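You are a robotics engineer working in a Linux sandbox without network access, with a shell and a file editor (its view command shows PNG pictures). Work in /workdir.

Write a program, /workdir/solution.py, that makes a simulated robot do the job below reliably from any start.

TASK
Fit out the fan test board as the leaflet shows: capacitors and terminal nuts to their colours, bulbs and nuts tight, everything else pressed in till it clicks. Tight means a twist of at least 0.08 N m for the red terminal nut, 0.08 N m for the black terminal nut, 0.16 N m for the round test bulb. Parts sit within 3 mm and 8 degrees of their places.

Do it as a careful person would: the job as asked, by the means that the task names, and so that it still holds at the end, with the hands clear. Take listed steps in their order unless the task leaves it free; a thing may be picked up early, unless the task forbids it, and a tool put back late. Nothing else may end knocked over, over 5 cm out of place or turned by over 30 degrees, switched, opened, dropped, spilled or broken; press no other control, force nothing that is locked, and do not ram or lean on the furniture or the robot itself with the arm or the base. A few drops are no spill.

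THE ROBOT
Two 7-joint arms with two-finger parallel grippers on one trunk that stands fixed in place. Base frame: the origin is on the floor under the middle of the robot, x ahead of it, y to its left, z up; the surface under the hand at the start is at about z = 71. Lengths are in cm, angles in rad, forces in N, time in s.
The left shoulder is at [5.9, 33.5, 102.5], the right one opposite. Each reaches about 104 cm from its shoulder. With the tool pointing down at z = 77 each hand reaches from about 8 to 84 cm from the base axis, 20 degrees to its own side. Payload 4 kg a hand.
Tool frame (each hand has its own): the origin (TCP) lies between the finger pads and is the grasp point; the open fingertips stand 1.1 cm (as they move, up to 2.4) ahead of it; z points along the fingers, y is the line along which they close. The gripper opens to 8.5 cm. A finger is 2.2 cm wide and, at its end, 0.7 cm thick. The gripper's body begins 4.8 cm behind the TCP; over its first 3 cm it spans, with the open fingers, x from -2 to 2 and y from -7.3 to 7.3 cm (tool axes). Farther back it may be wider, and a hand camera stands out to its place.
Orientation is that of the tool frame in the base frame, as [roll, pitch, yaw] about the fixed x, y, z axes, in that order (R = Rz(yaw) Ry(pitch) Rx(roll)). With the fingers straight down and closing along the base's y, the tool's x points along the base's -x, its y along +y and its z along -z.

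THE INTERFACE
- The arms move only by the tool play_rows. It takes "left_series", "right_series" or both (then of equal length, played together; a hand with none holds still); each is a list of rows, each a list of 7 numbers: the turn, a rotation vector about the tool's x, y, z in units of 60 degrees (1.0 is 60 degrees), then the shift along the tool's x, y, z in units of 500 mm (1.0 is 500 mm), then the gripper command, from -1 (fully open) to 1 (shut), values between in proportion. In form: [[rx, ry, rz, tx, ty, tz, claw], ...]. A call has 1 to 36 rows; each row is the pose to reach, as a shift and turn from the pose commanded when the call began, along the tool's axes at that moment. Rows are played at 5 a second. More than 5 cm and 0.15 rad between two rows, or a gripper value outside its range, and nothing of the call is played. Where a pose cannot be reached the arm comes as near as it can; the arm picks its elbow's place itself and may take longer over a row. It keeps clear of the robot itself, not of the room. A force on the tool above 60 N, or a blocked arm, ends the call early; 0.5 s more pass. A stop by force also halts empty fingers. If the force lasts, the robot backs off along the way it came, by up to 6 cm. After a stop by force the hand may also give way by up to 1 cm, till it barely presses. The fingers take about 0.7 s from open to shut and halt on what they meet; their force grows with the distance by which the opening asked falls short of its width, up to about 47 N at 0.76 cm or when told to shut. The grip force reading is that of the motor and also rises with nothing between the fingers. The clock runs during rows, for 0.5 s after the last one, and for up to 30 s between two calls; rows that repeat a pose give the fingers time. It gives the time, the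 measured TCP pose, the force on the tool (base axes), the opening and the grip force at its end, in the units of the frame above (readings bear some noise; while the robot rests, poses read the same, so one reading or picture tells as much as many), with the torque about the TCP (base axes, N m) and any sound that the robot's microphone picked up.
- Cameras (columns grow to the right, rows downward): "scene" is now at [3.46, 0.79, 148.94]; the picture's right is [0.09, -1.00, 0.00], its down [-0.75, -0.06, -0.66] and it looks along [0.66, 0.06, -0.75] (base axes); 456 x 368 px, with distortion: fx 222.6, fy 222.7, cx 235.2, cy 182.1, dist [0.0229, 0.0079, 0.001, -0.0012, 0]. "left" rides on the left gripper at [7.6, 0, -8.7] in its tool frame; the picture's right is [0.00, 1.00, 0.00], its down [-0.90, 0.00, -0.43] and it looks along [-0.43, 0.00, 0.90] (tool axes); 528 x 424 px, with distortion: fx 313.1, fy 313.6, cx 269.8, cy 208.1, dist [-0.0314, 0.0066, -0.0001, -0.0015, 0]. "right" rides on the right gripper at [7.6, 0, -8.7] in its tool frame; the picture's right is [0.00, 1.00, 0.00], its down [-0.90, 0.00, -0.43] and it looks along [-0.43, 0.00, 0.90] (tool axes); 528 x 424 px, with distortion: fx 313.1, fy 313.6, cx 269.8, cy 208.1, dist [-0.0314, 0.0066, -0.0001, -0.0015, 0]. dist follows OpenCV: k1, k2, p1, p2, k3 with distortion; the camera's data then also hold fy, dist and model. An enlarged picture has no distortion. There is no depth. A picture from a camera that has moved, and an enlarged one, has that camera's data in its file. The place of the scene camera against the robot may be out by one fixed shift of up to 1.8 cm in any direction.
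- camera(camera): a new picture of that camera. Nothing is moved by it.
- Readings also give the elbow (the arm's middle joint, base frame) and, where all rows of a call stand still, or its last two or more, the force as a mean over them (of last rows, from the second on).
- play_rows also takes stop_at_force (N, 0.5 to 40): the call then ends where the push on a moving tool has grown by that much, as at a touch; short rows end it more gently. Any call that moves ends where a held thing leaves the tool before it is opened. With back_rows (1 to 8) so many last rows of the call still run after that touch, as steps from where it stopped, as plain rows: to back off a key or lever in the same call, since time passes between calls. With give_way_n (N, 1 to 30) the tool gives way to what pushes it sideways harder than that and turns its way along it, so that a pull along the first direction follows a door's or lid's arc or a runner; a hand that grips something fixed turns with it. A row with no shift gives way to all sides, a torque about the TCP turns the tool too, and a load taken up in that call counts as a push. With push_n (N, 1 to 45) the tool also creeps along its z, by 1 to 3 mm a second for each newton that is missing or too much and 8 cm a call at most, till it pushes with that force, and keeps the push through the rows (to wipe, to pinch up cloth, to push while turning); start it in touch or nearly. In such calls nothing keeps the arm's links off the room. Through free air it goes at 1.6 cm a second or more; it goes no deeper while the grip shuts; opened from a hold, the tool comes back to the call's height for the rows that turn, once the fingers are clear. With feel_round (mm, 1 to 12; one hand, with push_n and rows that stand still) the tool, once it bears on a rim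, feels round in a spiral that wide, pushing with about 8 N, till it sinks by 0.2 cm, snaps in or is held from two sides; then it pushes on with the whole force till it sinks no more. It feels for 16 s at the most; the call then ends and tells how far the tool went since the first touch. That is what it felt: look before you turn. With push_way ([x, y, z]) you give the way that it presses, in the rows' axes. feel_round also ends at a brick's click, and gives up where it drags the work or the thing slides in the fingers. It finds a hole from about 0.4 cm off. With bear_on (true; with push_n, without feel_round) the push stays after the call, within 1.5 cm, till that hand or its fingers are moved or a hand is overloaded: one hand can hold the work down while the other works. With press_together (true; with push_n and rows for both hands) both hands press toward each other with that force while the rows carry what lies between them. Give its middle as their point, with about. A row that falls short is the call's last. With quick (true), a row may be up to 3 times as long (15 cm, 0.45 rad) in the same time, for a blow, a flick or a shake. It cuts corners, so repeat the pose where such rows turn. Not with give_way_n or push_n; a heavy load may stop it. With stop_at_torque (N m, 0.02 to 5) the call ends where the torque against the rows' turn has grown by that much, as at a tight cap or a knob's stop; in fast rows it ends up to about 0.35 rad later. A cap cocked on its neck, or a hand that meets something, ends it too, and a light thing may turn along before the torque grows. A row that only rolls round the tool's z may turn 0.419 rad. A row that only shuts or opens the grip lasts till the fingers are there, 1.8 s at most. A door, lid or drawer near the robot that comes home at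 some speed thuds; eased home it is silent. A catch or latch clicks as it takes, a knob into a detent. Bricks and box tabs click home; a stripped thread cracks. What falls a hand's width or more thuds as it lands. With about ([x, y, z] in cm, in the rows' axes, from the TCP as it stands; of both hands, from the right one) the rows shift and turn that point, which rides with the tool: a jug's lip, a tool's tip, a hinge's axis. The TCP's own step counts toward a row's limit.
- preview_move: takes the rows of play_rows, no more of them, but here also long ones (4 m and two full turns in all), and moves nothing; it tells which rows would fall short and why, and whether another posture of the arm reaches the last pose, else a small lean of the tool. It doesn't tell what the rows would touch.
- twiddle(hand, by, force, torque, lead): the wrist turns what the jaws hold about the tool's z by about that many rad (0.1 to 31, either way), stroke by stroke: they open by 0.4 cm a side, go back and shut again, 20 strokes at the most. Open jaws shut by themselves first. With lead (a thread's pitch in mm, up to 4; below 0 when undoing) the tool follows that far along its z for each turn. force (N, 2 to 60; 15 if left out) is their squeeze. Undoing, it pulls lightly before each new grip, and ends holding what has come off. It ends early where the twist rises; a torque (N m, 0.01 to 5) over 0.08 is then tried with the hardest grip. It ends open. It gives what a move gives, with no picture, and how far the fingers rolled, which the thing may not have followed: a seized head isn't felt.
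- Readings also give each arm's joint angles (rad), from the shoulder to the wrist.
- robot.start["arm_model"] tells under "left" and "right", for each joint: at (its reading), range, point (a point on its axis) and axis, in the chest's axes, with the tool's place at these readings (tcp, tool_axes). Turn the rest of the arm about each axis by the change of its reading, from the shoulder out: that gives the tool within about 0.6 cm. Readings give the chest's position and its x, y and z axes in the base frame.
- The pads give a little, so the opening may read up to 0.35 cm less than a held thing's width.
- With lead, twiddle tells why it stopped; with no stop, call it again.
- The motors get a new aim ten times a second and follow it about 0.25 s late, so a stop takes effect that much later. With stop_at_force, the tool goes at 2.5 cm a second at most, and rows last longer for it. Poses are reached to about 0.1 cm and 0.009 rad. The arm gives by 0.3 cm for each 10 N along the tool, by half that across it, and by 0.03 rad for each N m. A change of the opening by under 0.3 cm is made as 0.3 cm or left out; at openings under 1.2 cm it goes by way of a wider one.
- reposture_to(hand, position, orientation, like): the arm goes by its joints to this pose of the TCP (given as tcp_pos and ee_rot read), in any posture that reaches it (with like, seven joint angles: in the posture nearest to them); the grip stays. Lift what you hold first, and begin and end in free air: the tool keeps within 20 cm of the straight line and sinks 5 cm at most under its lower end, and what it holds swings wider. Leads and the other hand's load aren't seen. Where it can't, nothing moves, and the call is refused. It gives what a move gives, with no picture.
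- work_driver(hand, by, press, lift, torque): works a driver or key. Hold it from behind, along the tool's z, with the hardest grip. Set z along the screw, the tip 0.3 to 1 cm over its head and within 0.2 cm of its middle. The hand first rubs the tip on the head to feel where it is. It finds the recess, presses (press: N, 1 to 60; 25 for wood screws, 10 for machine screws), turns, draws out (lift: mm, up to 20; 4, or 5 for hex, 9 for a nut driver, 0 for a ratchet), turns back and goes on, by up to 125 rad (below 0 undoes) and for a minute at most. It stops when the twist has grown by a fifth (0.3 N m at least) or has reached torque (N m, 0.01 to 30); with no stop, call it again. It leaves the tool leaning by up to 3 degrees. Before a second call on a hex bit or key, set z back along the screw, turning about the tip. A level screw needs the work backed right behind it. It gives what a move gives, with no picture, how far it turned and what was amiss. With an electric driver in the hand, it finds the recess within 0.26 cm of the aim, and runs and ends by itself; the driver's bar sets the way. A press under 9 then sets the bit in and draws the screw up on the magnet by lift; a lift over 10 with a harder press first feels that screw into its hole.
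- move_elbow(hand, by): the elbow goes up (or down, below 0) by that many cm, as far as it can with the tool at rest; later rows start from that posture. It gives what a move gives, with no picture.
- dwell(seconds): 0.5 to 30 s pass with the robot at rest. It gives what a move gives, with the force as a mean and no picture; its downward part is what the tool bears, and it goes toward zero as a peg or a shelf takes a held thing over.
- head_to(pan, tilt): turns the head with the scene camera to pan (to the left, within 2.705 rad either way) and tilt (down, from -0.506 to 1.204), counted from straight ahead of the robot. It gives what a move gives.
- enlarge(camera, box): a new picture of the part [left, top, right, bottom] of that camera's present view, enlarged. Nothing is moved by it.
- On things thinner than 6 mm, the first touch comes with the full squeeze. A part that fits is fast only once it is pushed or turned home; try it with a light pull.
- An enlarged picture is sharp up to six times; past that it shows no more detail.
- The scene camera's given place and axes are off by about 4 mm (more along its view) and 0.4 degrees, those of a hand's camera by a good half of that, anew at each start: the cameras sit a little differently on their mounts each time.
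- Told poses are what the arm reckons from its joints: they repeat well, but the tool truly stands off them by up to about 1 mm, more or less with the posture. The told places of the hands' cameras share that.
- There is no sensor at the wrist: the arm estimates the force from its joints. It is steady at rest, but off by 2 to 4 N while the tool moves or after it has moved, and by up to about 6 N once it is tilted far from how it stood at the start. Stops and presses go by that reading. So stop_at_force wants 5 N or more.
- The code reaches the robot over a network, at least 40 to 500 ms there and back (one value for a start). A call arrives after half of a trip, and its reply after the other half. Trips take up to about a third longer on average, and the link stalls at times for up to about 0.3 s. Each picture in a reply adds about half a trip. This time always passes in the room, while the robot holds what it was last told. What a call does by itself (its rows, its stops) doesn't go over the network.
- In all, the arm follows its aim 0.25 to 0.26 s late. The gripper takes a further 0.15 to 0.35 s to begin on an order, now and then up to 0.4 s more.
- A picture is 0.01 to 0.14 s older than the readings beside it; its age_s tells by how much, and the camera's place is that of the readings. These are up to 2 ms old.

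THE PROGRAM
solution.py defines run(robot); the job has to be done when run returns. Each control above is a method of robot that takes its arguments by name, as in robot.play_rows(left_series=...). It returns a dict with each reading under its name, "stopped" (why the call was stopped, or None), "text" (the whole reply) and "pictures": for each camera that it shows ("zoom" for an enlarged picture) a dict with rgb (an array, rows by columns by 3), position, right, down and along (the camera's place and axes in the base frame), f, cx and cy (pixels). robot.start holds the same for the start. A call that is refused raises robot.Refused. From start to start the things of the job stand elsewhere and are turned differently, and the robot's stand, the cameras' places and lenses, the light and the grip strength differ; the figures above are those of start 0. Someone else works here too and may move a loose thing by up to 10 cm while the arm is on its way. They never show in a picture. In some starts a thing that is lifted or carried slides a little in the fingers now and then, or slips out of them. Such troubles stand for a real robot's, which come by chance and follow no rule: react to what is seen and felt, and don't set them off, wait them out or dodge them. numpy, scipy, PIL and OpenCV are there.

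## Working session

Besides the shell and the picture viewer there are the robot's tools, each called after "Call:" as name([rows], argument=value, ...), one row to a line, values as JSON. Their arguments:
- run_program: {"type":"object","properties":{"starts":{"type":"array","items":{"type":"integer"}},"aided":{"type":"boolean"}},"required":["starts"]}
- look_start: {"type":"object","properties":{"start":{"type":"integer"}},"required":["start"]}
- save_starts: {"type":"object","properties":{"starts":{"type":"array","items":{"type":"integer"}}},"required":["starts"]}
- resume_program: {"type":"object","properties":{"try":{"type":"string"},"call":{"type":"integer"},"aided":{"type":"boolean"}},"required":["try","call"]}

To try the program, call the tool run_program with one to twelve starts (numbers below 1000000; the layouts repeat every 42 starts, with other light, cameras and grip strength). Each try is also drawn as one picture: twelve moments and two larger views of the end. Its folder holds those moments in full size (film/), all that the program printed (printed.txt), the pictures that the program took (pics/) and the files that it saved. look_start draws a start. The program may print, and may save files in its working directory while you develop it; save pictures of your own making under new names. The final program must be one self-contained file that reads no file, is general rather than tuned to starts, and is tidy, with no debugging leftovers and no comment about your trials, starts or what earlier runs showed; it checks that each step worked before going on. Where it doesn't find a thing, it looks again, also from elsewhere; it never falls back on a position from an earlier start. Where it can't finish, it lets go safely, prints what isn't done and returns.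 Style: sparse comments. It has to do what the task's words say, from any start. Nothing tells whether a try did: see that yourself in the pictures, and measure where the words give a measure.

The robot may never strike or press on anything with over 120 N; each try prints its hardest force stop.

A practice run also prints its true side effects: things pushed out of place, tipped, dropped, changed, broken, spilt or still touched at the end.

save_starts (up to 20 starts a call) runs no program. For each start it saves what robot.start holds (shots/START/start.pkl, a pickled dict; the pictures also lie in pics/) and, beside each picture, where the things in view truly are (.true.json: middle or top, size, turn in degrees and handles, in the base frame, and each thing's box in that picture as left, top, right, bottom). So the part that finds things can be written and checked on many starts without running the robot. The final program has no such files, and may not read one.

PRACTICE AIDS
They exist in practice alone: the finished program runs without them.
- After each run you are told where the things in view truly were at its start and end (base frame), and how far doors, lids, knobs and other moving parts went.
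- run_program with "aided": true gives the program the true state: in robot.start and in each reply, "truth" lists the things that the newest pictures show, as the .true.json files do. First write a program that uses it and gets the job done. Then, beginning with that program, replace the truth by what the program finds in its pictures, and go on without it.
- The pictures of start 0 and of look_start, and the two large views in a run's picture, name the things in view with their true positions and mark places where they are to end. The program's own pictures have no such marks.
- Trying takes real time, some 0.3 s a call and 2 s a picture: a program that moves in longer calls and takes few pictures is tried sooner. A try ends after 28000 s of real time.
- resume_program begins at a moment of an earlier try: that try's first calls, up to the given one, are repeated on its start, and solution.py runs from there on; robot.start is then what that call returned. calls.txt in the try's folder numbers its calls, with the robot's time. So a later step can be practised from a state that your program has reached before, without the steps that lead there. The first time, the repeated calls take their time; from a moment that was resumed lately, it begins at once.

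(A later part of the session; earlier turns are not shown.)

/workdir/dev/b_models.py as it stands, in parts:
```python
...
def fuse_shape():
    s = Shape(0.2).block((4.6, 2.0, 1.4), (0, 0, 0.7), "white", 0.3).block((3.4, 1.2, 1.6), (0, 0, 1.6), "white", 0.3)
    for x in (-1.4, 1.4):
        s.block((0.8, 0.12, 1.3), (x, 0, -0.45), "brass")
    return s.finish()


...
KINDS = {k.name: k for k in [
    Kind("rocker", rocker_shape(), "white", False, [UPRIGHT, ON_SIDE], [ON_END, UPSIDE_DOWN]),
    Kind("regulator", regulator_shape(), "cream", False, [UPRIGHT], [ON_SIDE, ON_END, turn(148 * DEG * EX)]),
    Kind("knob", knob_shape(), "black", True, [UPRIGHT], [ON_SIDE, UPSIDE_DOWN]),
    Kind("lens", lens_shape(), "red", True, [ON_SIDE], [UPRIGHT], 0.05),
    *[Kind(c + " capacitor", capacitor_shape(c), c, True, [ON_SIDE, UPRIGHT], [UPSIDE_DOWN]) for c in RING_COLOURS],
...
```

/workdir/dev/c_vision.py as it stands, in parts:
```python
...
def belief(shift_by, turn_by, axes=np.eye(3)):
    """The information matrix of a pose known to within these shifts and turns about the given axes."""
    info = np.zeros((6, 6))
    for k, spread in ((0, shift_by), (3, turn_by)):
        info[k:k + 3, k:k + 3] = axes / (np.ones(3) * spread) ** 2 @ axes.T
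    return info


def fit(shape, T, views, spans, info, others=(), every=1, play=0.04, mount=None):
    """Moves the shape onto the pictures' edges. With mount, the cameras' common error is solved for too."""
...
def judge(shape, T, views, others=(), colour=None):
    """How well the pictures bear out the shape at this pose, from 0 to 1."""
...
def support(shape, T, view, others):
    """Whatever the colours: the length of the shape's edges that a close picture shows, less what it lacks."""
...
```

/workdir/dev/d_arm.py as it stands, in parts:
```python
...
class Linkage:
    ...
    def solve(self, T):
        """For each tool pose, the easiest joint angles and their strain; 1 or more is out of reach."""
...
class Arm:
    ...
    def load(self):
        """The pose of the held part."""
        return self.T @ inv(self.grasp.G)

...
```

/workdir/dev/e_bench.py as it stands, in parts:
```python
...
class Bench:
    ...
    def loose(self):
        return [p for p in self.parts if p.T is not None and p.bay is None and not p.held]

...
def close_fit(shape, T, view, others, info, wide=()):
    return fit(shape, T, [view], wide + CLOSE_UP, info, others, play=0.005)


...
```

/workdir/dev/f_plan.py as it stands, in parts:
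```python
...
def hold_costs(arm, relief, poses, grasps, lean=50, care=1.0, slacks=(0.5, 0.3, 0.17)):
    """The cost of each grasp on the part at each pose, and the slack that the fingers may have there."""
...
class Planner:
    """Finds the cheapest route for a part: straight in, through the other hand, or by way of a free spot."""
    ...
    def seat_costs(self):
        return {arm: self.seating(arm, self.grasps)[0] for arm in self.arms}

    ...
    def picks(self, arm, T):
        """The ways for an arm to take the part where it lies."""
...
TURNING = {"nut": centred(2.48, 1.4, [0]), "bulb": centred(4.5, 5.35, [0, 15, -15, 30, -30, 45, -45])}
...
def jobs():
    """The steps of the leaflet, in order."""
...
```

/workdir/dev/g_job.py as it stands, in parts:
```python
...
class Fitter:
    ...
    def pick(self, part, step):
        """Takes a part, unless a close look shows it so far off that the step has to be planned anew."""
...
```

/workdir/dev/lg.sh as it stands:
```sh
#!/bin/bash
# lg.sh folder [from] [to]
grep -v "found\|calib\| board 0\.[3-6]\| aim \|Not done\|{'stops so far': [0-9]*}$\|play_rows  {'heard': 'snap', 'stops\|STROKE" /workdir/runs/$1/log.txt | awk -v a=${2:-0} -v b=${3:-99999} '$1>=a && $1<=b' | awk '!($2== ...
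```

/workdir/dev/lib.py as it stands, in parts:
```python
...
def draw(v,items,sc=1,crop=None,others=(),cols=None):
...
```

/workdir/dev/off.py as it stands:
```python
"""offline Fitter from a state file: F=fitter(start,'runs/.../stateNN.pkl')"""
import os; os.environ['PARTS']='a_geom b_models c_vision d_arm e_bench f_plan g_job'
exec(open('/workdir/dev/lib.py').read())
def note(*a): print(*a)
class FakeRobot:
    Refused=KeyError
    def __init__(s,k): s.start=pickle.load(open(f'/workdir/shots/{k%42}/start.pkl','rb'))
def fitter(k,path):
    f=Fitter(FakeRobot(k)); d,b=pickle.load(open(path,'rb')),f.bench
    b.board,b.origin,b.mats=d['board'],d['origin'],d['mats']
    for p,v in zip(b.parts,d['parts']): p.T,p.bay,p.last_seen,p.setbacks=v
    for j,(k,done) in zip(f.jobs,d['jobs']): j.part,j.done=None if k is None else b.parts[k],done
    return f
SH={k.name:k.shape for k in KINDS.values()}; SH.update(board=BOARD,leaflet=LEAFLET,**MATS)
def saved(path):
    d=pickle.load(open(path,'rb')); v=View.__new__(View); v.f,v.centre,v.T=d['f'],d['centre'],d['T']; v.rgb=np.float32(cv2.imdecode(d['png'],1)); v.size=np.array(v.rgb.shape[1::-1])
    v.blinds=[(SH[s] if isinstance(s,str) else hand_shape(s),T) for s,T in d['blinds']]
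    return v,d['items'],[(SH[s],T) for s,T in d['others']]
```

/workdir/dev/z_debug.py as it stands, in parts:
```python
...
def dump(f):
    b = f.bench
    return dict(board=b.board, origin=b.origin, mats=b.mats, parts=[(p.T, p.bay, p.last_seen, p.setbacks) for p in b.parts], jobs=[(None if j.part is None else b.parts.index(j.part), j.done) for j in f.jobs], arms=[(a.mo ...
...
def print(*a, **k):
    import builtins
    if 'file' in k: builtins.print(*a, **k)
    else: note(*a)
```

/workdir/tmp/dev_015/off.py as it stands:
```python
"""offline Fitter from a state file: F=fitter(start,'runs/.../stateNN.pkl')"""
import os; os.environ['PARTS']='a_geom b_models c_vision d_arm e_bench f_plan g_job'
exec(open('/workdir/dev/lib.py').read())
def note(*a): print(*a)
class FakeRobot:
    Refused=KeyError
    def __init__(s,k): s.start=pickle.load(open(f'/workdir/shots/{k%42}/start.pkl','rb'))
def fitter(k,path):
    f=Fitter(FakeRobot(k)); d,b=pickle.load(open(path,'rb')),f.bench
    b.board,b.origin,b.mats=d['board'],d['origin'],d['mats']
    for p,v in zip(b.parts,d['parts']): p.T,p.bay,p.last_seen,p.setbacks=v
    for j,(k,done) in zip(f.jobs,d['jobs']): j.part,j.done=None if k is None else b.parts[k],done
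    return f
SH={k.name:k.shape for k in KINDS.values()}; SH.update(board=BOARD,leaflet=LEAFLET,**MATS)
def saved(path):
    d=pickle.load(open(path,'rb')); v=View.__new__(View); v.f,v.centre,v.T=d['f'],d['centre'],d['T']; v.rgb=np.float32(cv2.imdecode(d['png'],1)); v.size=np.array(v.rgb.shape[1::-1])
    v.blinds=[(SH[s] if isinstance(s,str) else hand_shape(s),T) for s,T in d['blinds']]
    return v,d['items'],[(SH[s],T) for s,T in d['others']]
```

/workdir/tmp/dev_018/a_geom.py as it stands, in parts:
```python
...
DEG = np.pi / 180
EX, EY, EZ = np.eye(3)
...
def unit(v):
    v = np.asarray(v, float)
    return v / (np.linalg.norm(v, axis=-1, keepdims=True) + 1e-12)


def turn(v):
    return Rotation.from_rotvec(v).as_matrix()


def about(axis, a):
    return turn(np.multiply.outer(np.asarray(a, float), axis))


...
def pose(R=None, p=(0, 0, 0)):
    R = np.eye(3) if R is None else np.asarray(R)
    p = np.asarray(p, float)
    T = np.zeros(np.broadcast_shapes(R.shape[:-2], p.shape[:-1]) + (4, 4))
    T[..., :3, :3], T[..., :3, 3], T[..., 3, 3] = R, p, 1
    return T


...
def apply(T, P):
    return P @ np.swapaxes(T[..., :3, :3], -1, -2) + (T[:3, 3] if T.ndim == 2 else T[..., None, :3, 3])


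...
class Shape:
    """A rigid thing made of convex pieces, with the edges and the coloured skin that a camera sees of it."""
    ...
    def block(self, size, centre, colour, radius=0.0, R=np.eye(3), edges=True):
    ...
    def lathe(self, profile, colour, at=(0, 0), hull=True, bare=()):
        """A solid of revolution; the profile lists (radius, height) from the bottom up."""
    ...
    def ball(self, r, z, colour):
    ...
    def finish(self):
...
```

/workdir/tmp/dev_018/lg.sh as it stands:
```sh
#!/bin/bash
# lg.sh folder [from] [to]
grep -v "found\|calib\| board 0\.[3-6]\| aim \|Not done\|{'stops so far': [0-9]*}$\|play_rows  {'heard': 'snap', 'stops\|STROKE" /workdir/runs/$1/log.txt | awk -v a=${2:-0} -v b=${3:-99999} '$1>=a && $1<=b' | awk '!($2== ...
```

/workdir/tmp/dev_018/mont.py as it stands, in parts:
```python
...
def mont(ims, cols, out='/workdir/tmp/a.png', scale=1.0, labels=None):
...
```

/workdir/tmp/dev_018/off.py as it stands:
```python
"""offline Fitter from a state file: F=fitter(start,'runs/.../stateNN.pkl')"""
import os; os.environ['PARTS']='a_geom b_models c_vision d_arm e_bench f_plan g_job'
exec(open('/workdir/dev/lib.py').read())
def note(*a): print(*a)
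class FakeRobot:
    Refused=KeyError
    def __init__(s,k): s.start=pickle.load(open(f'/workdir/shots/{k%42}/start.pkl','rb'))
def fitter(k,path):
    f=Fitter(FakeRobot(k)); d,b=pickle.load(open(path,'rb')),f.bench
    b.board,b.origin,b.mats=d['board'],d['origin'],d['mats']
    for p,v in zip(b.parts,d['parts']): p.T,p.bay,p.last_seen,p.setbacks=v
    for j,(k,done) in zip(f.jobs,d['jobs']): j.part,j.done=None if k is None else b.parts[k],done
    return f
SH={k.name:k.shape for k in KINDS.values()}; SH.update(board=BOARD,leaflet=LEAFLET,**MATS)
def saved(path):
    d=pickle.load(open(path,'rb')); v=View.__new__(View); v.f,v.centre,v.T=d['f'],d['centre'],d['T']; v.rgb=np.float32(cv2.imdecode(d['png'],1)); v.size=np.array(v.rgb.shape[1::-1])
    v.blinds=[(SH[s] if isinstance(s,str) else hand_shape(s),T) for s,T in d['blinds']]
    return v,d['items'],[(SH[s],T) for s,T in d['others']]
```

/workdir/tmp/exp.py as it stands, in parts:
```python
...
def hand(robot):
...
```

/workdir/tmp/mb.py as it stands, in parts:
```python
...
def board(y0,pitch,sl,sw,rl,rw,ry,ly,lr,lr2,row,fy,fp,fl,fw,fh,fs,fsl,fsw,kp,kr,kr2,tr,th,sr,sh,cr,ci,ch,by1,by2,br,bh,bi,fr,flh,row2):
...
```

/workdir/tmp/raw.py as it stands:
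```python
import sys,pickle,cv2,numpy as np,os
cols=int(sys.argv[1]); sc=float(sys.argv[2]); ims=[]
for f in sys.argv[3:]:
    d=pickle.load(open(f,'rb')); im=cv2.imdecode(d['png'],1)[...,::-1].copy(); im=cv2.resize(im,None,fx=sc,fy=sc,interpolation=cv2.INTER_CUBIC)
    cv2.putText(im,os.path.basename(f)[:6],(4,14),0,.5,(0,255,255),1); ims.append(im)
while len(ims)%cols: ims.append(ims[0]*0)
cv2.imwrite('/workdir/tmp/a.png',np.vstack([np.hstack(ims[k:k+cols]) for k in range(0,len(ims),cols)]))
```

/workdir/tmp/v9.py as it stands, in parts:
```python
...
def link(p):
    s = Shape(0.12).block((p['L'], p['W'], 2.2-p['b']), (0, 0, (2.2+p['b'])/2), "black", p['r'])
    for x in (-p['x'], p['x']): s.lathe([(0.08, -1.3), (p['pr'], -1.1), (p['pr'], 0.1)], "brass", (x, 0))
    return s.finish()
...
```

View /workdir/tmp/a.png

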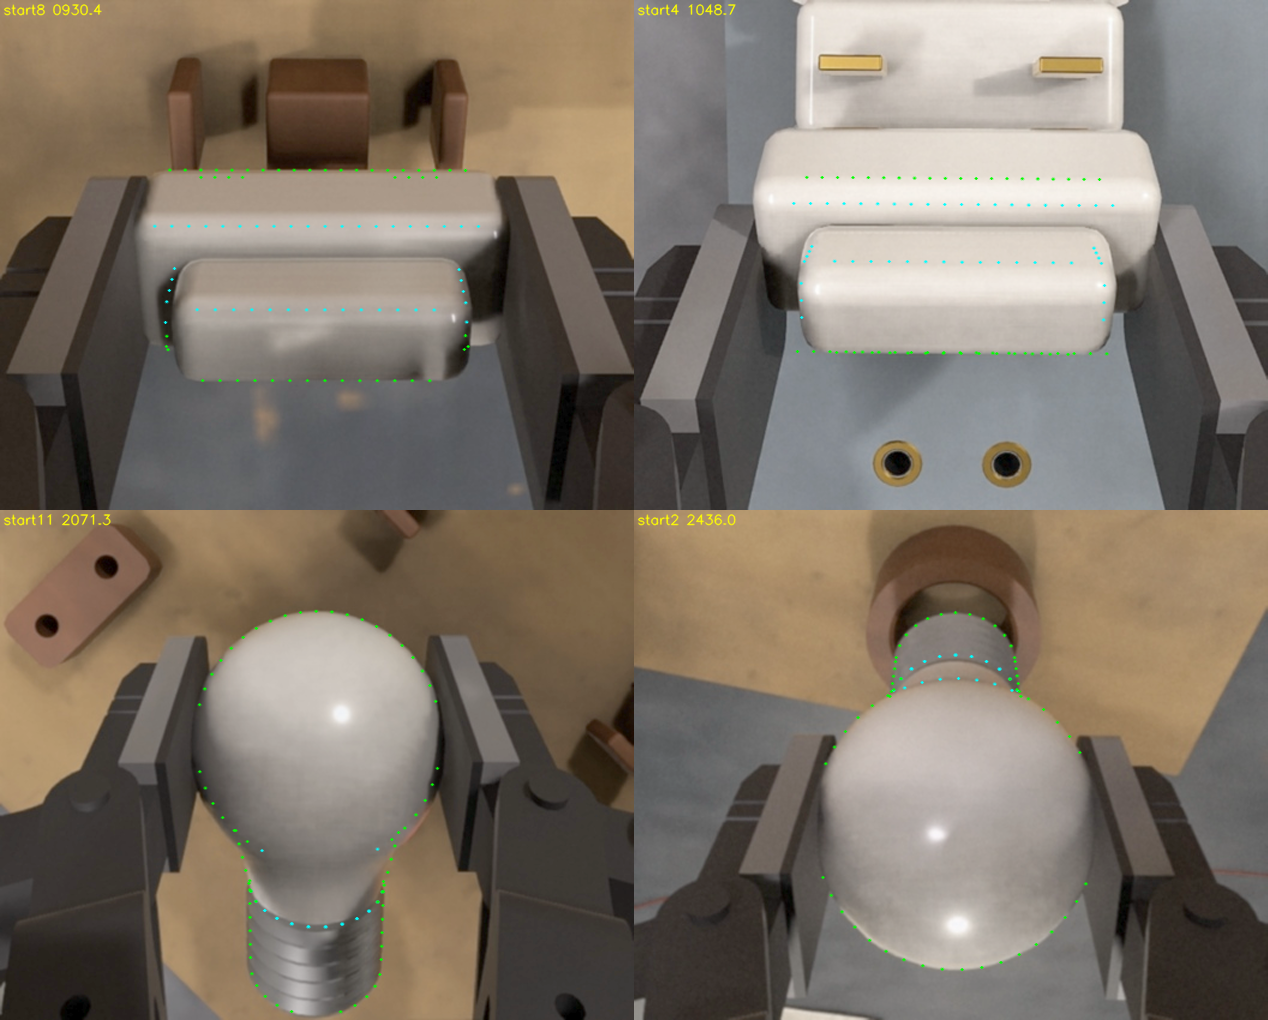

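```bash
cd /workdir && cat > tmp/m1.py <<'EOF'
exec(open('/workdir/dev/off.py').read())
import glob,random
kind=sys.argv[1]
views=[]
for run in sorted(glob.glob('/workdir/runs/020_start*')):
    for p in sorted(glob.glob(run+'/dbg/*hand.pkl')+glob.glob(run+'/dbg/*taker.pkl')+glob.glob(run+'/dbg/*pick.pkl')):
        d=pickle.load(open(p,'rb'))
        if d['items'][0][0]!=kind: continue
        v,items,others=saved(p); T=items[0][1]
        if judge(SH[kind],T,[v],others,KINDS[kind].colour)>0.42: views.append((v,T))
random.seed(1); random.shuffle(views); views=views[:26]; print(len(views))
def fuse(p):
    s = Shape(0.2).block((p['bx'], p['by'], p['bz']), (0, 0, p['bz']/2), "white", p['br']).block((p['hx'], p['hy'], p['h1']-p['h0']), (0, 0, (p['h1']+p['h0'])/2), "white", p['hr'])
    for x in (-p['px'], p['px']):
        s.block((p['pw'], 0.12, p['pl']+0.2), (x, 0, 0.1-p['pl']/2), "brass")
    return s.finish()
def rocker(p):
    s = Shape().block((p['bx'], p['by'], p['bz']), (0, 0, p['bz']/2), "white", p['br'])
    for k in (-1, 1):
        s.block((p['l'], p['w'], 0.6), (p['x'] * k, 0, p['z']), "white", R=turn(-p['a'] * k * EY))
    return s.finish()
P0=dict(fuse=dict(bx=4.6,by=2.0,bz=1.4,br=0.3,hx=3.3,hy=1.2,h0=1.2,h1=2.4,hr=0.3,px=1.4,pw=0.8,pl=1.1),rocker=dict(bx=4.0,by=2.2,bz=2.6,br=0.06,l=1.9,w=1.6,x=0.6,z=2.68,a=0.13))[kind]
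def score(p):
    sh=globals()[kind](p); return np.mean([support(sh,fit(sh,T,[v],(0.14,0.1,0.07,0.05),belief(0.15,0.02),(),play=0.005),v,()) for v,T in views])
print('now',np.mean([support(SH[kind],fit(SH[kind],T,[v],(0.14,0.1,0.07,0.05),belief(0.15,0.02),(),play=0.005),v,()) for v,T in views]))
best=score(P0); print(best)
for step in(0.1,0.05,0.03):
    for k in P0:
        for sg in(1,-1):
            imp=False
            while True:
                p=dict(P0); p[k]+=sg*step*(0.5 if k in('a',) else 1)
                if p[k]<=0: break
                s=score(p)
                if s>best+0.03: best,P0,imp=s,p,True
                else: break
            if imp: break
    print(step,round(best,2),{k:round(v,2) for k,v in P0.items()},flush=True)
EOF
export OMP_NUM_THREADS=1; (python3 tmp/m1.py fuse > tmp/f.txt 2>&1 &) ; python3 tmp/m1.py rocker; sleep 20; cat tmp/f.txt
```

```text
26
now 17.008846652689595
17.008846652689595
0.1 17.01 {'bx': 4.0, 'by': 2.2, 'bz': 2.6, 'br': 0.06, 'l': 1.9, 'w': 1.6, 'x': 0.6, 'z': 2.68, 'a': 0.13}
0.05 17.05 {'bx': 4.0, 'by': 2.2, 'bz': 2.6, 'br': 0.06, 'l': 1.9, 'w': 1.55, 'x': 0.6, 'z': 2.68, 'a': 0.13}
0.03 17.79 {'bx': 4.0, 'by': 2.17, 'bz': 2.6, 'br': 0.03, 'l': 1.87, 'w': 1.58, 'x': 0.6, 'z': 2.68, 'a': 0.13}
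26
now 11.551029986213498
11.493987983266447
0.1 11.63 {'bx': 4.6, 'by': 2.0, 'bz': 1.4, 'br': 0.3, 'hx': 3.3, 'hy': 1.2, 'h0': 1.1, 'h1': 2.4, 'hr': 0.3, 'px': 1.4, 'pw': 0.8, 'pl': 1.1}
0.05 11.7 {'bx': 4.6, 'by': 2.0, 'bz': 1.4, 'br': 0.3, 'hx': 3.35, 'hy': 1.2, 'h0': 1.1, 'h1': 2.4, 'hr': 0.3, 'px': 1.4, 'pw': 0.8, 'pl': 1.1}
0.03 11.76 {'bx': 4.6, 'by': 2.0, 'bz': 1.4, 'br': 0.3, 'hx': 3.32, 'hy': 1.2, 'h0': 1.1, 'h1': 2.4, 'hr': 0.3, 'px': 1.4, 'pw': 0.8, 'pl': 1.1}
```

```bash
cd /workdir && W=160 dev/lg.sh 020_start4 1663 1990; grep -n "snap" runs/020_start8/mycalls.txt | awk '$2>1090 && $2<1240' | cut -c1-140;  awk '$1>=1108 && $1<=1120' runs/020_start8/mycalls.txt | sed 's/ q \[[^]]*\]//' | cut -c1-250
```

```text
 1663.3 ! right twiddle the twist at the wrist rose to the torque asked for {'fingers rolled': 0.017, 'strokes': 2}
 1663.3 SCREWED red nut 42.22 True
 1665.4 ===== 17 black nut at (-7.2, -13.5) on the board cpu 105 real 2361
 1665.4 ways [(inf, 'black nut'), (5.4, 'black nut')]
 1665.4 > shift left 0.9 w 2.44 ([56.2, 24.5, 74.7]), 'tilt', 1) 0.5
 1677.0 sees 0.56 [0.07 0.01]
 1685.7 > set down left 0.5 w 2.44 ([55.5, 25. , 74.5]), 'tilt', 0) 0.5
 1699.2 ways [(inf, 'black nut'), (5.4, 'black nut')]
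 1699.2 > shift left 0.9 w 2.44 ([55.5, 25. , 74.5]), 'tilt', 0) 0.5
 1706.9 sees 0.58 [0.08 0. ]
 1714.9 > set down left 0.5 w 2.44 ([55.5, 25. , 74.5]), 'tilt', 0) 0.5
 1729.8 ways [(inf, 'black nut'), (5.4, 'black nut')]
 1729.8 > shift left 0.9 w 2.44 ([55.5, 24.9, 74.5]), 'tilt', 0) 0.5
 1735.8 sees 0.58 [0.15 0.02]
 1744.2 > set down left 0.5 w 2.44 ([55.5, 25. , 74.4]), 'tilt', 0) 0.5
 1757.5 ways [(inf, 'black nut'), (5.4, 'black nut')]
 1757.5 > shift left 0.9 w 2.44 ([55.5, 25. , 74.5]), 'tilt', 0) 0.5
 1762.0 sees 0.55 [0.13 0.01]
 1769.7 > set down left 0.5 w 2.44 ([55.5, 25. , 74.5]), 'tilt', 0) 0.5
 1781.5 ways [(inf, 'black nut'), (5.4, 'black nut')]
 1781.5 > shift left 0.9 w 2.44 ([55.5, 24.9, 74.5]), 'tilt', 0) 0.5
 1786.0 sees 0.53 [0.17 0.02]
 1794.2 > set down left 0.5 w 2.44 ([55.5, 25. , 74.4]), 'tilt', 0) 0.5
 1806.0 ways [(inf, 'black nut'), (5.4, 'black nut')]
 1806.0 > shift left 0.9 w 2.44 ([55.5, 25. , 74.5]), 'tilt', 0) 0.5
 1813.4 sees 0.54 [0.19 0. ]
 1821.9 > set down left 0.5 w 2.44 ([55.4, 25. , 74.4]), 'tilt', 0) 0.5
 1836.5 ways [(inf, 'black nut'), (5.4, 'black nut')]
 1836.5 > shift left 0.9 w 2.44 ([55.5, 25. , 74.5]), 'tilt', 0) 0.5
 1840.0 sees 0.56 [0.09 0.02]
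 1848.0 > set down left 0.5 w 2.44 ([55.5, 25. , 74.4]), 'tilt', 0) 0.5
 1859.0 ways [(inf, 'black nut'), (5.4, 'black nut')]
 1859.0 > shift left 0.9 w 2.44 ([55.5, 25. , 74.5]), 'tilt', 0) 0.5
 1861.4 sees 0.49 [0.02 0. ]
 1869.5 > set down left 0.5 w 2.44 ([55.5, 25. , 74.4]), 'tilt', 0) 0.5
 1878.9 ways [(inf, 'black nut'), (5.4, 'black nut')]
 1878.9 > shift left 0.9 w 2.44 ([55.6, 25. , 74.5]), 'tilt', 0) 0.5
 1882.8 sees 0.53 [0.09 0.02]
 1890.5 > set down left 0.5 w 2.44 ([55.5, 25. , 74.4]), 'tilt', 0) 0.5
 1902.1 ways [(inf, 'black nut'), (5.4, 'black nut')]
 1902.1 > shift left 0.9 w 2.44 ([55.5, 25. , 74.5]), 'tilt', 0) 0.5
 1906.0 sees 0.55 [0.11 0. ]
 1914.1 > set down left 0.5 w 2.44 ([55.5, 25. , 74.4]), 'tilt', 0) 0.5
 1925.0 ways [(inf, 'black nut'), (5.4, 'black nut')]
 1925.0 > shift left 0.9 w 2.44 ([55.5, 25. , 74.5]), 'tilt', 0) 0.5
 1933.2 sees 0.58 [0.16 0.01]
 1940.9 > set down left 0.5 w 2.44 ([55.5, 25. , 74.5]), 'tilt', 0) 0.5
 1956.2 ways [(inf, 'black nut'), (5.4, 'black nut')]
 1956.2 > shift left 0.9 w 2.44 ([55.6, 25. , 74.5]), 'tilt', 0) 0.5
 1963.4 sees 0.59 [0.17 0. ]
 1971.7 > set down left 0.5 w 2.44 ([55.5, 25. , 74.5]), 'tilt', 0) 0.5
 1986.4 SETBACK the black nut does not get to its place
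 1986.4 ways [(inf, 'black nut'), (5.4, 'black nut')]
 1986.4 > shift left 0.9 w 2.44 ([55.5, 24.9, 74.5]), 'tilt', 0) 0.5
 1108.7 play_rows {'right_series': 1} p [48.31, -1.42, 82.46] F [-0.2, 1.1, 1.1] M [-0.29, -0.08, 0.12] w 1.21 42.4  
 1109.5 play_rows {'right_series': 1} p [48.31, -1.5, 82.2] F [-0.4, 0.4, 1.7] M [0.0, 0.01, 0.18] w 1.21 42.9  
 1112.3 play_rows {'right_series': 13, 'stop_at_force': 8} p [48.33, -1.39, 81.47] F [-0.3, 0.4, 3.1] M [-0.12, -0.23, 0.18] w 1.21 42.9 stopped in row 11 (right hand): the force on the tool changed by as much as was asked; the commanded pose now  
 1114.5 play_rows {'right_series': 8, 'push_n': 26, 'push_way': [0.0, -0.0, 1.0], 'give_way_n': 3} p [48.31, -1.34, 81.1] F [-2.1, -2.4, 24.3] M [-0.23, -0.09, 0.22] w 1.21 42.8  
 1116.6 play_rows {'right_series': 8, 'push_n': 3, 'push_way': [0.0, -0.01, 1.0], 'give_way_n': 3} p [48.32, -1.41, 81.09] F [1.3, 1.2, 2.9] M [0.07, -0.14, 0.28] w 1.21 43.1  
 1118.1 play_rows {'right_series': 1} p [48.2, -1.52, 80.98] F [-1.1, -1.0, 2.5] M [0.16, -0.23, 0.17] w 1.87 0.0  
 1119.5 play_rows {'right_series': 4} p [48.21, -1.5, 83.24] F [0.4, 0.2, 1.5] M [-0.12, 0.04, 0.1] w 1.87 0.1  
```

```bash
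cd /workdir && W=160 dev/lg.sh 020_start8 2215 2250; W=150 dev/lg.sh 020_start4 1380 1520; cat > tmp/n1.py <<'EOF'
exec(open('/workdir/dev/off.py').read())
f=fitter(4,'/workdir/runs/020_start4/dbg/state17.pkl'); job=f.jobs[17]
part=[p for p in f.bench.loose() if p.kind is job.kind][0]
pl=Planner(f.arms,f.bench,part,job)
for a in f.arms:
    print(a.side,'seat',np.sort(pl.seat_costs[a])[:5],'pick',np.sort(pl.picks(a,part.T)[1])[:5])
    poses=f.bench.board@job.seat@job.kind.twins
    c=hold_costs(a,pl.relief,poses,pl.grasps,9,2.0,(0.35,))[0]
    print(c.min(1).round(1))
    print(a.link.solve(poses@TURNING['nut'].G[0])[1].round(1))
EOF
python3 tmp/n1.py
```

```text
 2216.3 ! left play_rows stopped in row 3 (left hand): the torque grew by the amount asked; the commanded pose is now the measured one 
 2221.2 ! left play_rows stopped in row 3 (left hand): the torque grew by the amount asked; the commanded pose is now the measured one 
 2222.4 SCREWED bulb 17.17 True
 2224.1 ===== 11 fuse at (-7.2, 4.6) on the board cpu 134 real 3059
 2231.1 thumb touches 0.57 expected 0.28
 2233.2 THUMB fuse left 0 35 [0.58 0.02 0.07] True [-0.3 0.2 31. ]
 2236.7 ===== 20 None cpu 134 real 3081
 2240.7 END cpu 134 real 3085
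 1384.3 > insert left 0.3 w 3.2 ([63.3, -1.3, 78.1]), 'tilt', 0) 0.5
 1397.1 TOUCH link -1.0 of 1.05 [0. 0.01]
 1399.4 PUSHED link [0.03 0.01 0.03] 0.85 False [-2.9 1.8 25.2]
 1413.2 thumb touches 0.14 expected 0.05
 1415.5 THUMB link left 0 35 [ 0.05 -0.03 -0. ] True [-3.1 1.1 31.6]
 1419.5 ===== 15 link at (-7.2, -4.7) on the board cpu 100 real 2011
 1419.5 > pick left 3.3 w 3.2 ([51.3, 25. , 74.4]), 'tilt', 2) 0.5
 1427.5 sees 0.56 [0.1 0.05]
 1436.3 > hand over right 3.0 w 1.4 0.5
 1450.8 taker sees 0.48 [0.01 0.08 0. ]
 1467.0 > insert right 0.4 w 1.4 ([63.2, -5.7, 78.4]), 'tilt', 0) 0.5
 1482.2 TOUCH link -0.96 of 1.05 [0.01 0.01]
 1484.5 PUSHED link [ 0.07 -0.02 -0.01] 0.05 True [-5. -1.9 25.8]
 1490.1 ===== 16 red nut at (-7.2, -9.2) on the board cpu 102 real 2096
 1490.1 > pick right 1.4 w 2.44 ([55.4, 11.6, 73.9]), 'tilt', 2) 0.5
 1493.9 sees 0.43 [0.05 0.03]
 1501.6 > insert right 0.9 w 2.44 ([ 63.2, -10.2, 79. ]), 'tilt', 0) 0.5
 1507.9 board 0.77 [ 0.09 0.06 -0. ] 0.0
 1516.6 TOUCH red nut -0.55 of 1.25 [0.07 0.01]
left seat [inf inf inf inf inf] pick [0.46 0.64 0.64 0.69 0.69]
[inf inf inf inf inf inf inf inf inf inf inf inf inf inf inf inf inf inf inf inf inf inf inf inf]
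[1.7 1.7 1.7 1.7 1.7 1.7 1.7 1.7 1.7 1.7 1.7 1.7 1.7 1.7 1.7 1.7 1.7 1.7 1.7 1.7 1.7 1.7 1.7 1.7]
right seat [0.85 0.91 1.5  1.53 1.57] pick [0.69 0.72 0.87 0.88 0.89]
[1.5 0.8 1.5 0.9 0.5 0.5 0.5 0.5 0.5 0.5 0.6 0.8 1.5 0.8 0.6 0.5 0.5 0.5 0.5 0.5 0.5 0.5 0.6 0.8]
[0.  0.  0.  0.  0.  0.  0.  0.  0.  0.  0.  0.  0.  0.3 1.2 0.6 0.  0.  0.  0.  0.  0.  0.  0. ]
```

```bash
cd /workdir && W=150 dev/lg.sh 020_start11 2048 2810 | head -75; python3 tmp/raw.py 3 0.6 $(ls runs/020_start8/dbg/{112,115,118,222,223}*board.pkl | head -6)
```

```text
 2050.0 ===== 19 bulb at (7.2, 12.2) on the board cpu 109 real 2752
 2050.0 > pick right 2.7 w 4.5 ([44.4, 28.1, 74.4]), 'tilt', 19) 0.5
 2062.0 sees 0.35 [0.27 0.07]
 2071.3 in hand 0.42 [-2.7 -3.4 8.8] [-0.53 -0.01 0.34] [-0.1 0.1 0.5] SLID
 2071.3 > hand over left 2.5 w 4.5 0.5
 2087.2 taker sees 0.07 [-0. -0. -0.]
 2104.3 in hand 0.36 [-5.3 -5.3 3.2] [-1.01 0.06 -0.17] [ 0.3 -34.7 0.1] SLID
 2104.3 > insert left 1.4 w 4.5 ([62.4, 11.4, 82.7]), 'tilt', 35) 0.5
 2125.6 TOUCH bulb -1.81 of 2.15 [ 0.2 -0.28]
 2133.9 THREAD 1.92 height -2.82 [ 0.52 -0.26]
 2135.6 PULL rose 0.31 [ 0.2 2.2 -1.1]
 2150.0 THREAD 1.92 height -2.94 [0.31 0.02]
 2151.7 PULL rose 0.36 [ 0.8 2.5 -0.9]
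 2166.1 THREAD 1.92 height -3.08 [ 0.51 -0.08]
 2167.8 PULL rose 0.39 [-0.3 1.5 -1.8]
 2174.1 SETBACK the thread of the bulb does not catch
 2176.7 > insert left 1.4 w 4.5 ([62.4, 11.4, 82.7]), 'tilt', 35) 0.5
 2182.6 board 0.28 [-0.02 -0. -0. ] -0.6
 2191.9 TOUCH bulb -2.3 of 2.15 [0.02 0.02]
 2199.6 THREAD 1.92 height -3.1 [ 0.03 -0.12]
 2201.3 PULL rose 0.16 [ 0.1 2.7 -1.5]
 2205.8 turn left -4.19 -9.42 1.02 0
 2259.2 SCREWED bulb 5.23 False
 2266.9 board 0.23 [ 0.6 -0.22 -0. ] -3.7
 2274.9 BAD WIDTH 3.92 4.5
 2278.1 SETBACK the bulb does not stand as it should
 2290.3 inspect [63.5 10.83 71. ] missing []
 2290.3 ways [(7.4, 'bulb'), (8.5, 'bulb')]
 2290.3 > pick left 7.4 w 2.6 ([72.9, 6.1, 74.4]), 'tilt', 14) 0.3
 2297.5 sees 0.43 [0.21 0.02]
 2306.2 SETBACK the fingers missed the bulb
 2317.8 inspect [71.41 7.61 71. ] missing []
 2317.8 ways [(inf, 'bulb'), (inf, 'bulb')]
 2317.8 > nudge left [73.78 9.88 75.01] [-1.11 -0.46 0. ]
 2345.9 inspect [70.43 7.23 71. ] missing []
 2345.9 ways [(inf, 'bulb'), (inf, 'bulb')]
 2345.9 > nudge left [71.74 12.21 74.55] [-0. -3.4 0. ]
 2378.8 inspect [71.74 4.06 71. ] missing []
 2378.8 ways [(inf, 'bulb'), (inf, 'bulb')]
 2378.8 > nudge left [72.53 9.34 74.44] [-0.46 -1.11 0. ]
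 2405.3 inspect [71.01 3.52 71. ] missing []
 2405.3 ways [(inf, 'bulb'), (inf, 'bulb')]
 2405.3 > nudge left [72.58 8.94 74.39] [-0.46 -1.11 0. ]
 2432.1 inspect [71.06 3.11 71. ] missing []
 2432.1 ways [(inf, 'bulb'), (inf, 'bulb')]
 2432.1 > nudge left [73.6 6.9 74.41] [-0.85 -0.85 0. ]
 2463.2 inspect [70.68 2.89 71. ] missing []
 2463.2 ways [(inf, 'bulb'), (inf, 'bulb')]
 2463.2 > nudge left [73.53 6.62 74.34] [-0.85 -0.85 0. ]
 2492.1 inspect [70.61 2.6 71. ] missing []
 2492.1 ways [(8.1, 'bulb'), (9.9, 'bulb')]
 2492.1 > pick left 8.1 w 2.6 ([72.9, 1.7, 74.1]), 'tilt', 14) 0.3
 2498.8 sees 0.48 [0.05 0.02]
 2511.3 in hand 0.39 [-3.1 0.9 3.8] [-0.33 0.01 0.16] [-0. 1.2 0.1] SLID
 2511.3 > hand over right 4.5 w 4.5 0.5
 2516.8 in hand 0.16 [ 2.4 -3.9 3.7] [-0. -0. -0.] [ 0. 0.2 -0. ] 
 2527.7 taker sees 0.16 [0.07 0.02 0.03]
 2542.7 in hand 0.35 [-13.1 -13.1 9.3] [ 0.17 -0.01 0.44] [-0. 0.3 -0. ] SLID
 2542.7 > insert right 2.1 w 4.5 ([63.5, 10.3, 83.2]), 'tilt', 15) 0.5
 2548.4 board 0.28 [0.11 0.1 0. ] -3.4
 2559.7 TOUCH bulb -0.48 of 2.15 [ 0.17 -0.06]
 2570.2 FELT -1.21 [0.35 0.24]
 2579.1 THREAD 2.16 height -1.42 [ 0.3 -0.86]
 2580.8 PULL rose 0.04 [ 2.8 1.4 -4.2]
 2586.4 turn left -4.19 -9.42 1.03 0
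 2597.8 board 0.25 [ 0.23 -0. -0. ] -3.5
 2606.6 SCREWED bulb 0.0 False
 2618.7 BAD WIDTH 3.88 4.5
 2621.9 SETBACK the bulb does not stand as it should
 2634.6 inspect [64.5 10.82 71.01] missing []
 2634.6 > pick left 3.6 w 4.5 ([56.4, 24.3, 74.4]), 'tilt', 37) 0.5
 2641.5 sees 0.31 [0.13 0.03]
 2651.3 in hand 0.16 [7.9 8.1 9.1] [-0.01 0.03 -0.03] [0.1 0.1 0.1] 
 2651.3 > insert left 2.2 w 4.5 ([64. , 11.2, 82.2]), 'tilt', 45) 0.5
 2667.3 TOUCH bulb -0.38 of 2.15 [ 0. -0.08]ls: cannot access 'runs/020_start8/dbg/223*board.pkl': No such file or directory
```

View /workdir/tmp/a.png

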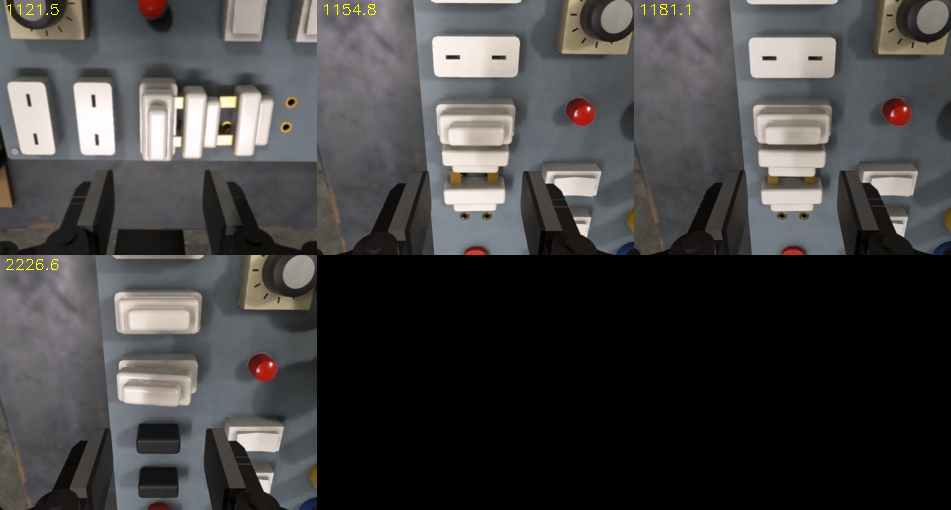

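```bash
cd /workdir && sed -i 's/.block((3.4, 1.2, 1.6), (0, 0, 1.6), "white", 0.3)/.block((3.3, 1.2, 1.3), (0, 0, 1.75), "white", 0.3)/' dev/b_models.py && cat > tmp/b1.py <<'EOF'
exec(open('/workdir/dev/off.py').read())
import glob
sh=SH['bulb']; ims=[]
for r,t in ((6,1761.2),(2,2615.1),(11,1890.2),(11,2104.3),(0,1705.5),(0,1647.3)):
    p=glob.glob(f'/workdir/runs/020_start{r}/dbg/{t:06.1f}*hand.pkl')[0]
    v,items,others=saved(p); T=items[0][1]; tool=v.blinds[0][1]; c=apply(T,sh.globe[1])
    A=np.arange(-10,50,2)*(1 if t!=1647.3 else -0.5)
    Ts=[pose(None,c)@pose(about(tool[:3,1],a*DEG))@pose(None,-c)@T for a in A]
    s=[support(sh,U,v,others) for U in Ts]; print(r,t,np.round(s).astype(int))
    k=5+int(np.argmax(s[5+4:]))+4 if t!=1647.3 else int(np.argmax(s))
    v.rgb=255*(v.rgb.clip(0,255)/255)**0.7
    ims.append(draw(v,[(sh,Ts[{1761.2:13,2615.1:12,1890.2:13,2104.3:17,1705.5:12}.get(t,k)])],0.8))
mont(ims,3)
EOF
python3 tmp/b1.py
```

```text
6 1761.2 [10 10 10 11 12 12 11 11 11 11 11 11  9  8  8 10  9  8 10  8  5  4  8  7  4  7  7  6  6  4]
2 2615.1 [10 10 10 10 11 11  9  8  7  9  6  5  5  4  4  4  2  2  2  3  6  2  1  5  3  2  3  2  2  4]
11 1890.2 [ 9  9  9  9  9  8  7  6  6  8  6  4  4  3  3  2  4  2  0  0  0  1  4  1 -1  2  3  0 -1 -1]
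11 2104.3 [ 6  7  6  7  7  6  6  6  7  7  6  7  6  7  7  3  3  2  3  2  1  0  0 -1 -1 -2 -2 -1 -2 -1]
0 1705.5 [8 8 8 8 7 9 6 4 6 6 7 6 5 3 2 3 4 3 3 2 4 2 3 3 2 3 2 2 3 2]
0 1647.3 [ 8  9  7  8  8 10 10 10 11  8  7  7  6  6  5  4  5  4  3  3  4  5  4  4  3  3  3  3  3  3]
```

View /workdir/tmp/a.png

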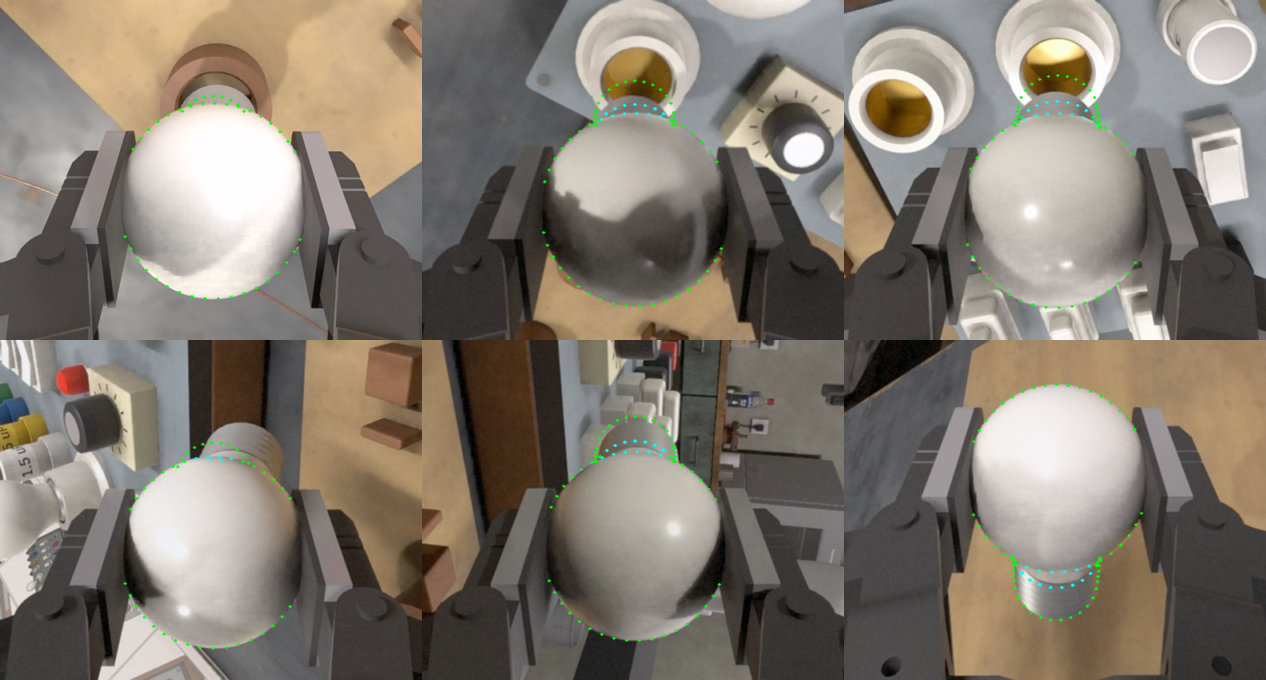

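```bash
cd /workdir && cat > tmp/b2.py <<'EOF'
exec(open('/workdir/dev/off.py').read())
import glob
sh=SH['bulb']; L=[]
for run in sorted(glob.glob('/workdir/runs/020_start*')+glob.glob('/workdir/runs/018_start*')):
    for p in sorted(glob.glob(run+'/dbg/*hand.pkl')+glob.glob(run+'/dbg/*taker.pkl')+glob.glob(run+'/dbg/*pick.pkl')):
        d=pickle.load(open(p,'rb'))
        if d['items'][0][0]=='bulb':
            T=d['items'][0][1]; side=abs(unit(d['T'][:3,3]-apply(T,sh.middle))@T[:3,2]); L.append((side,p))
pickle.dump(L,open('/workdir/tmp/bulbs.pkl','wb')); print(len(L))
ims=[]
for side,p in sorted(L)[:8]:
    v,items,others=saved(p); T=close_fit(sh,items[0][1],v,others,belief(0.5,0.1),(0.45,0.3)); v.rgb=255*(v.rgb.clip(0,255)/255)**0.7
    ims.append(draw(v,[(sh,T)],320,crop=(apply(T,2.4*EZ),3.2)))
mont(ims,4,labels=[p[14:38] for _,p in sorted(L)[:8]])
EOF
python3 tmp/b2.py
```

```text
137
```

View /workdir/tmp/a.png

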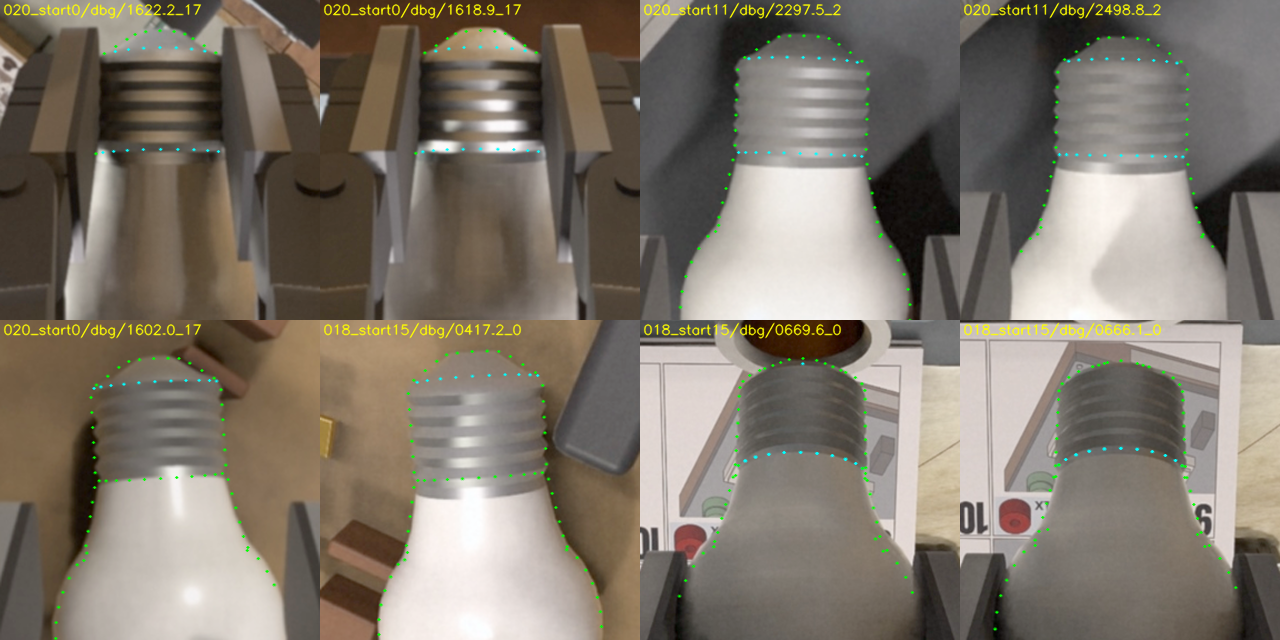

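```bash
cd /workdir && cat > tmp/m2.py <<'EOF'
exec(open('/workdir/dev/off.py').read())
L=sorted(pickle.load(open('/workdir/tmp/bulbs.pkl','rb')))
views=[]
for side,p in L[:34]:
    v,items,others=saved(p); views.append((v,close_fit(SH['bulb'],items[0][1],v,others,belief(0.5,0.1),(0.45,0.3))))
def bulb(p):
    s = Shape(0.2).lathe([(p['r0'], 0), (p['r1'], p['z1']), (p['r1'], p['z2'])], "steel").lathe([(p['r2'], p['z2']), (p['r3'], 3.9)], "white")
    return s.ball(p['R'], p['Z'], "white").finish()
P0=dict(r0=0.5,r1=1.28,z1=0.65,z2=2.6,r2=1.28,r3=1.62,R=2.25,Z=5.35)
def score(p):
    sh=bulb(p); return np.mean([support(sh,fit(sh,T,[v],(0.2,0.14,0.1,0.07,0.05),belief(0.25,0.04),(),play=0.005),v,()) for v,T in views])
print(score(dict(r0=0.6,r1=1.3,z1=0.5,z2=2.3,r2=1.3,r3=1.63,R=2.25,Z=5.35)))
best=score(P0); print(best)
for step in(0.1,0.05,0.03):
    for k in P0:
        for sg in(1,-1):
            imp=False
            while True:
                p=dict(P0); p[k]+=sg*step
                s=score(p)
                if s>best+0.03: best,P0,imp=s,p,True
                else: break
            if imp: break
    print(step,round(best,2),{k:round(v,2) for k,v in P0.items()},flush=True)
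EOF
OMP_NUM_THREADS=1 python3 tmp/m2.py
```

```text
8.70648725926124
9.69832576484849
0.1 9.99 {'r0': 0.4, 'r1': 1.28, 'z1': 0.75, 'z2': 2.6, 'r2': 1.28, 'r3': 1.62, 'R': 2.25, 'Z': 5.35}
0.05 10.19 {'r0': 0.4, 'r1': 1.28, 'z1': 0.75, 'z2': 2.6, 'r2': 1.28, 'r3': 1.62, 'R': 2.25, 'Z': 5.4}
0.03 10.62 {'r0': 0.4, 'r1': 1.31, 'z1': 0.72, 'z2': 2.6, 'r2': 1.28, 'r3': 1.62, 'R': 2.25, 'Z': 5.4}
```

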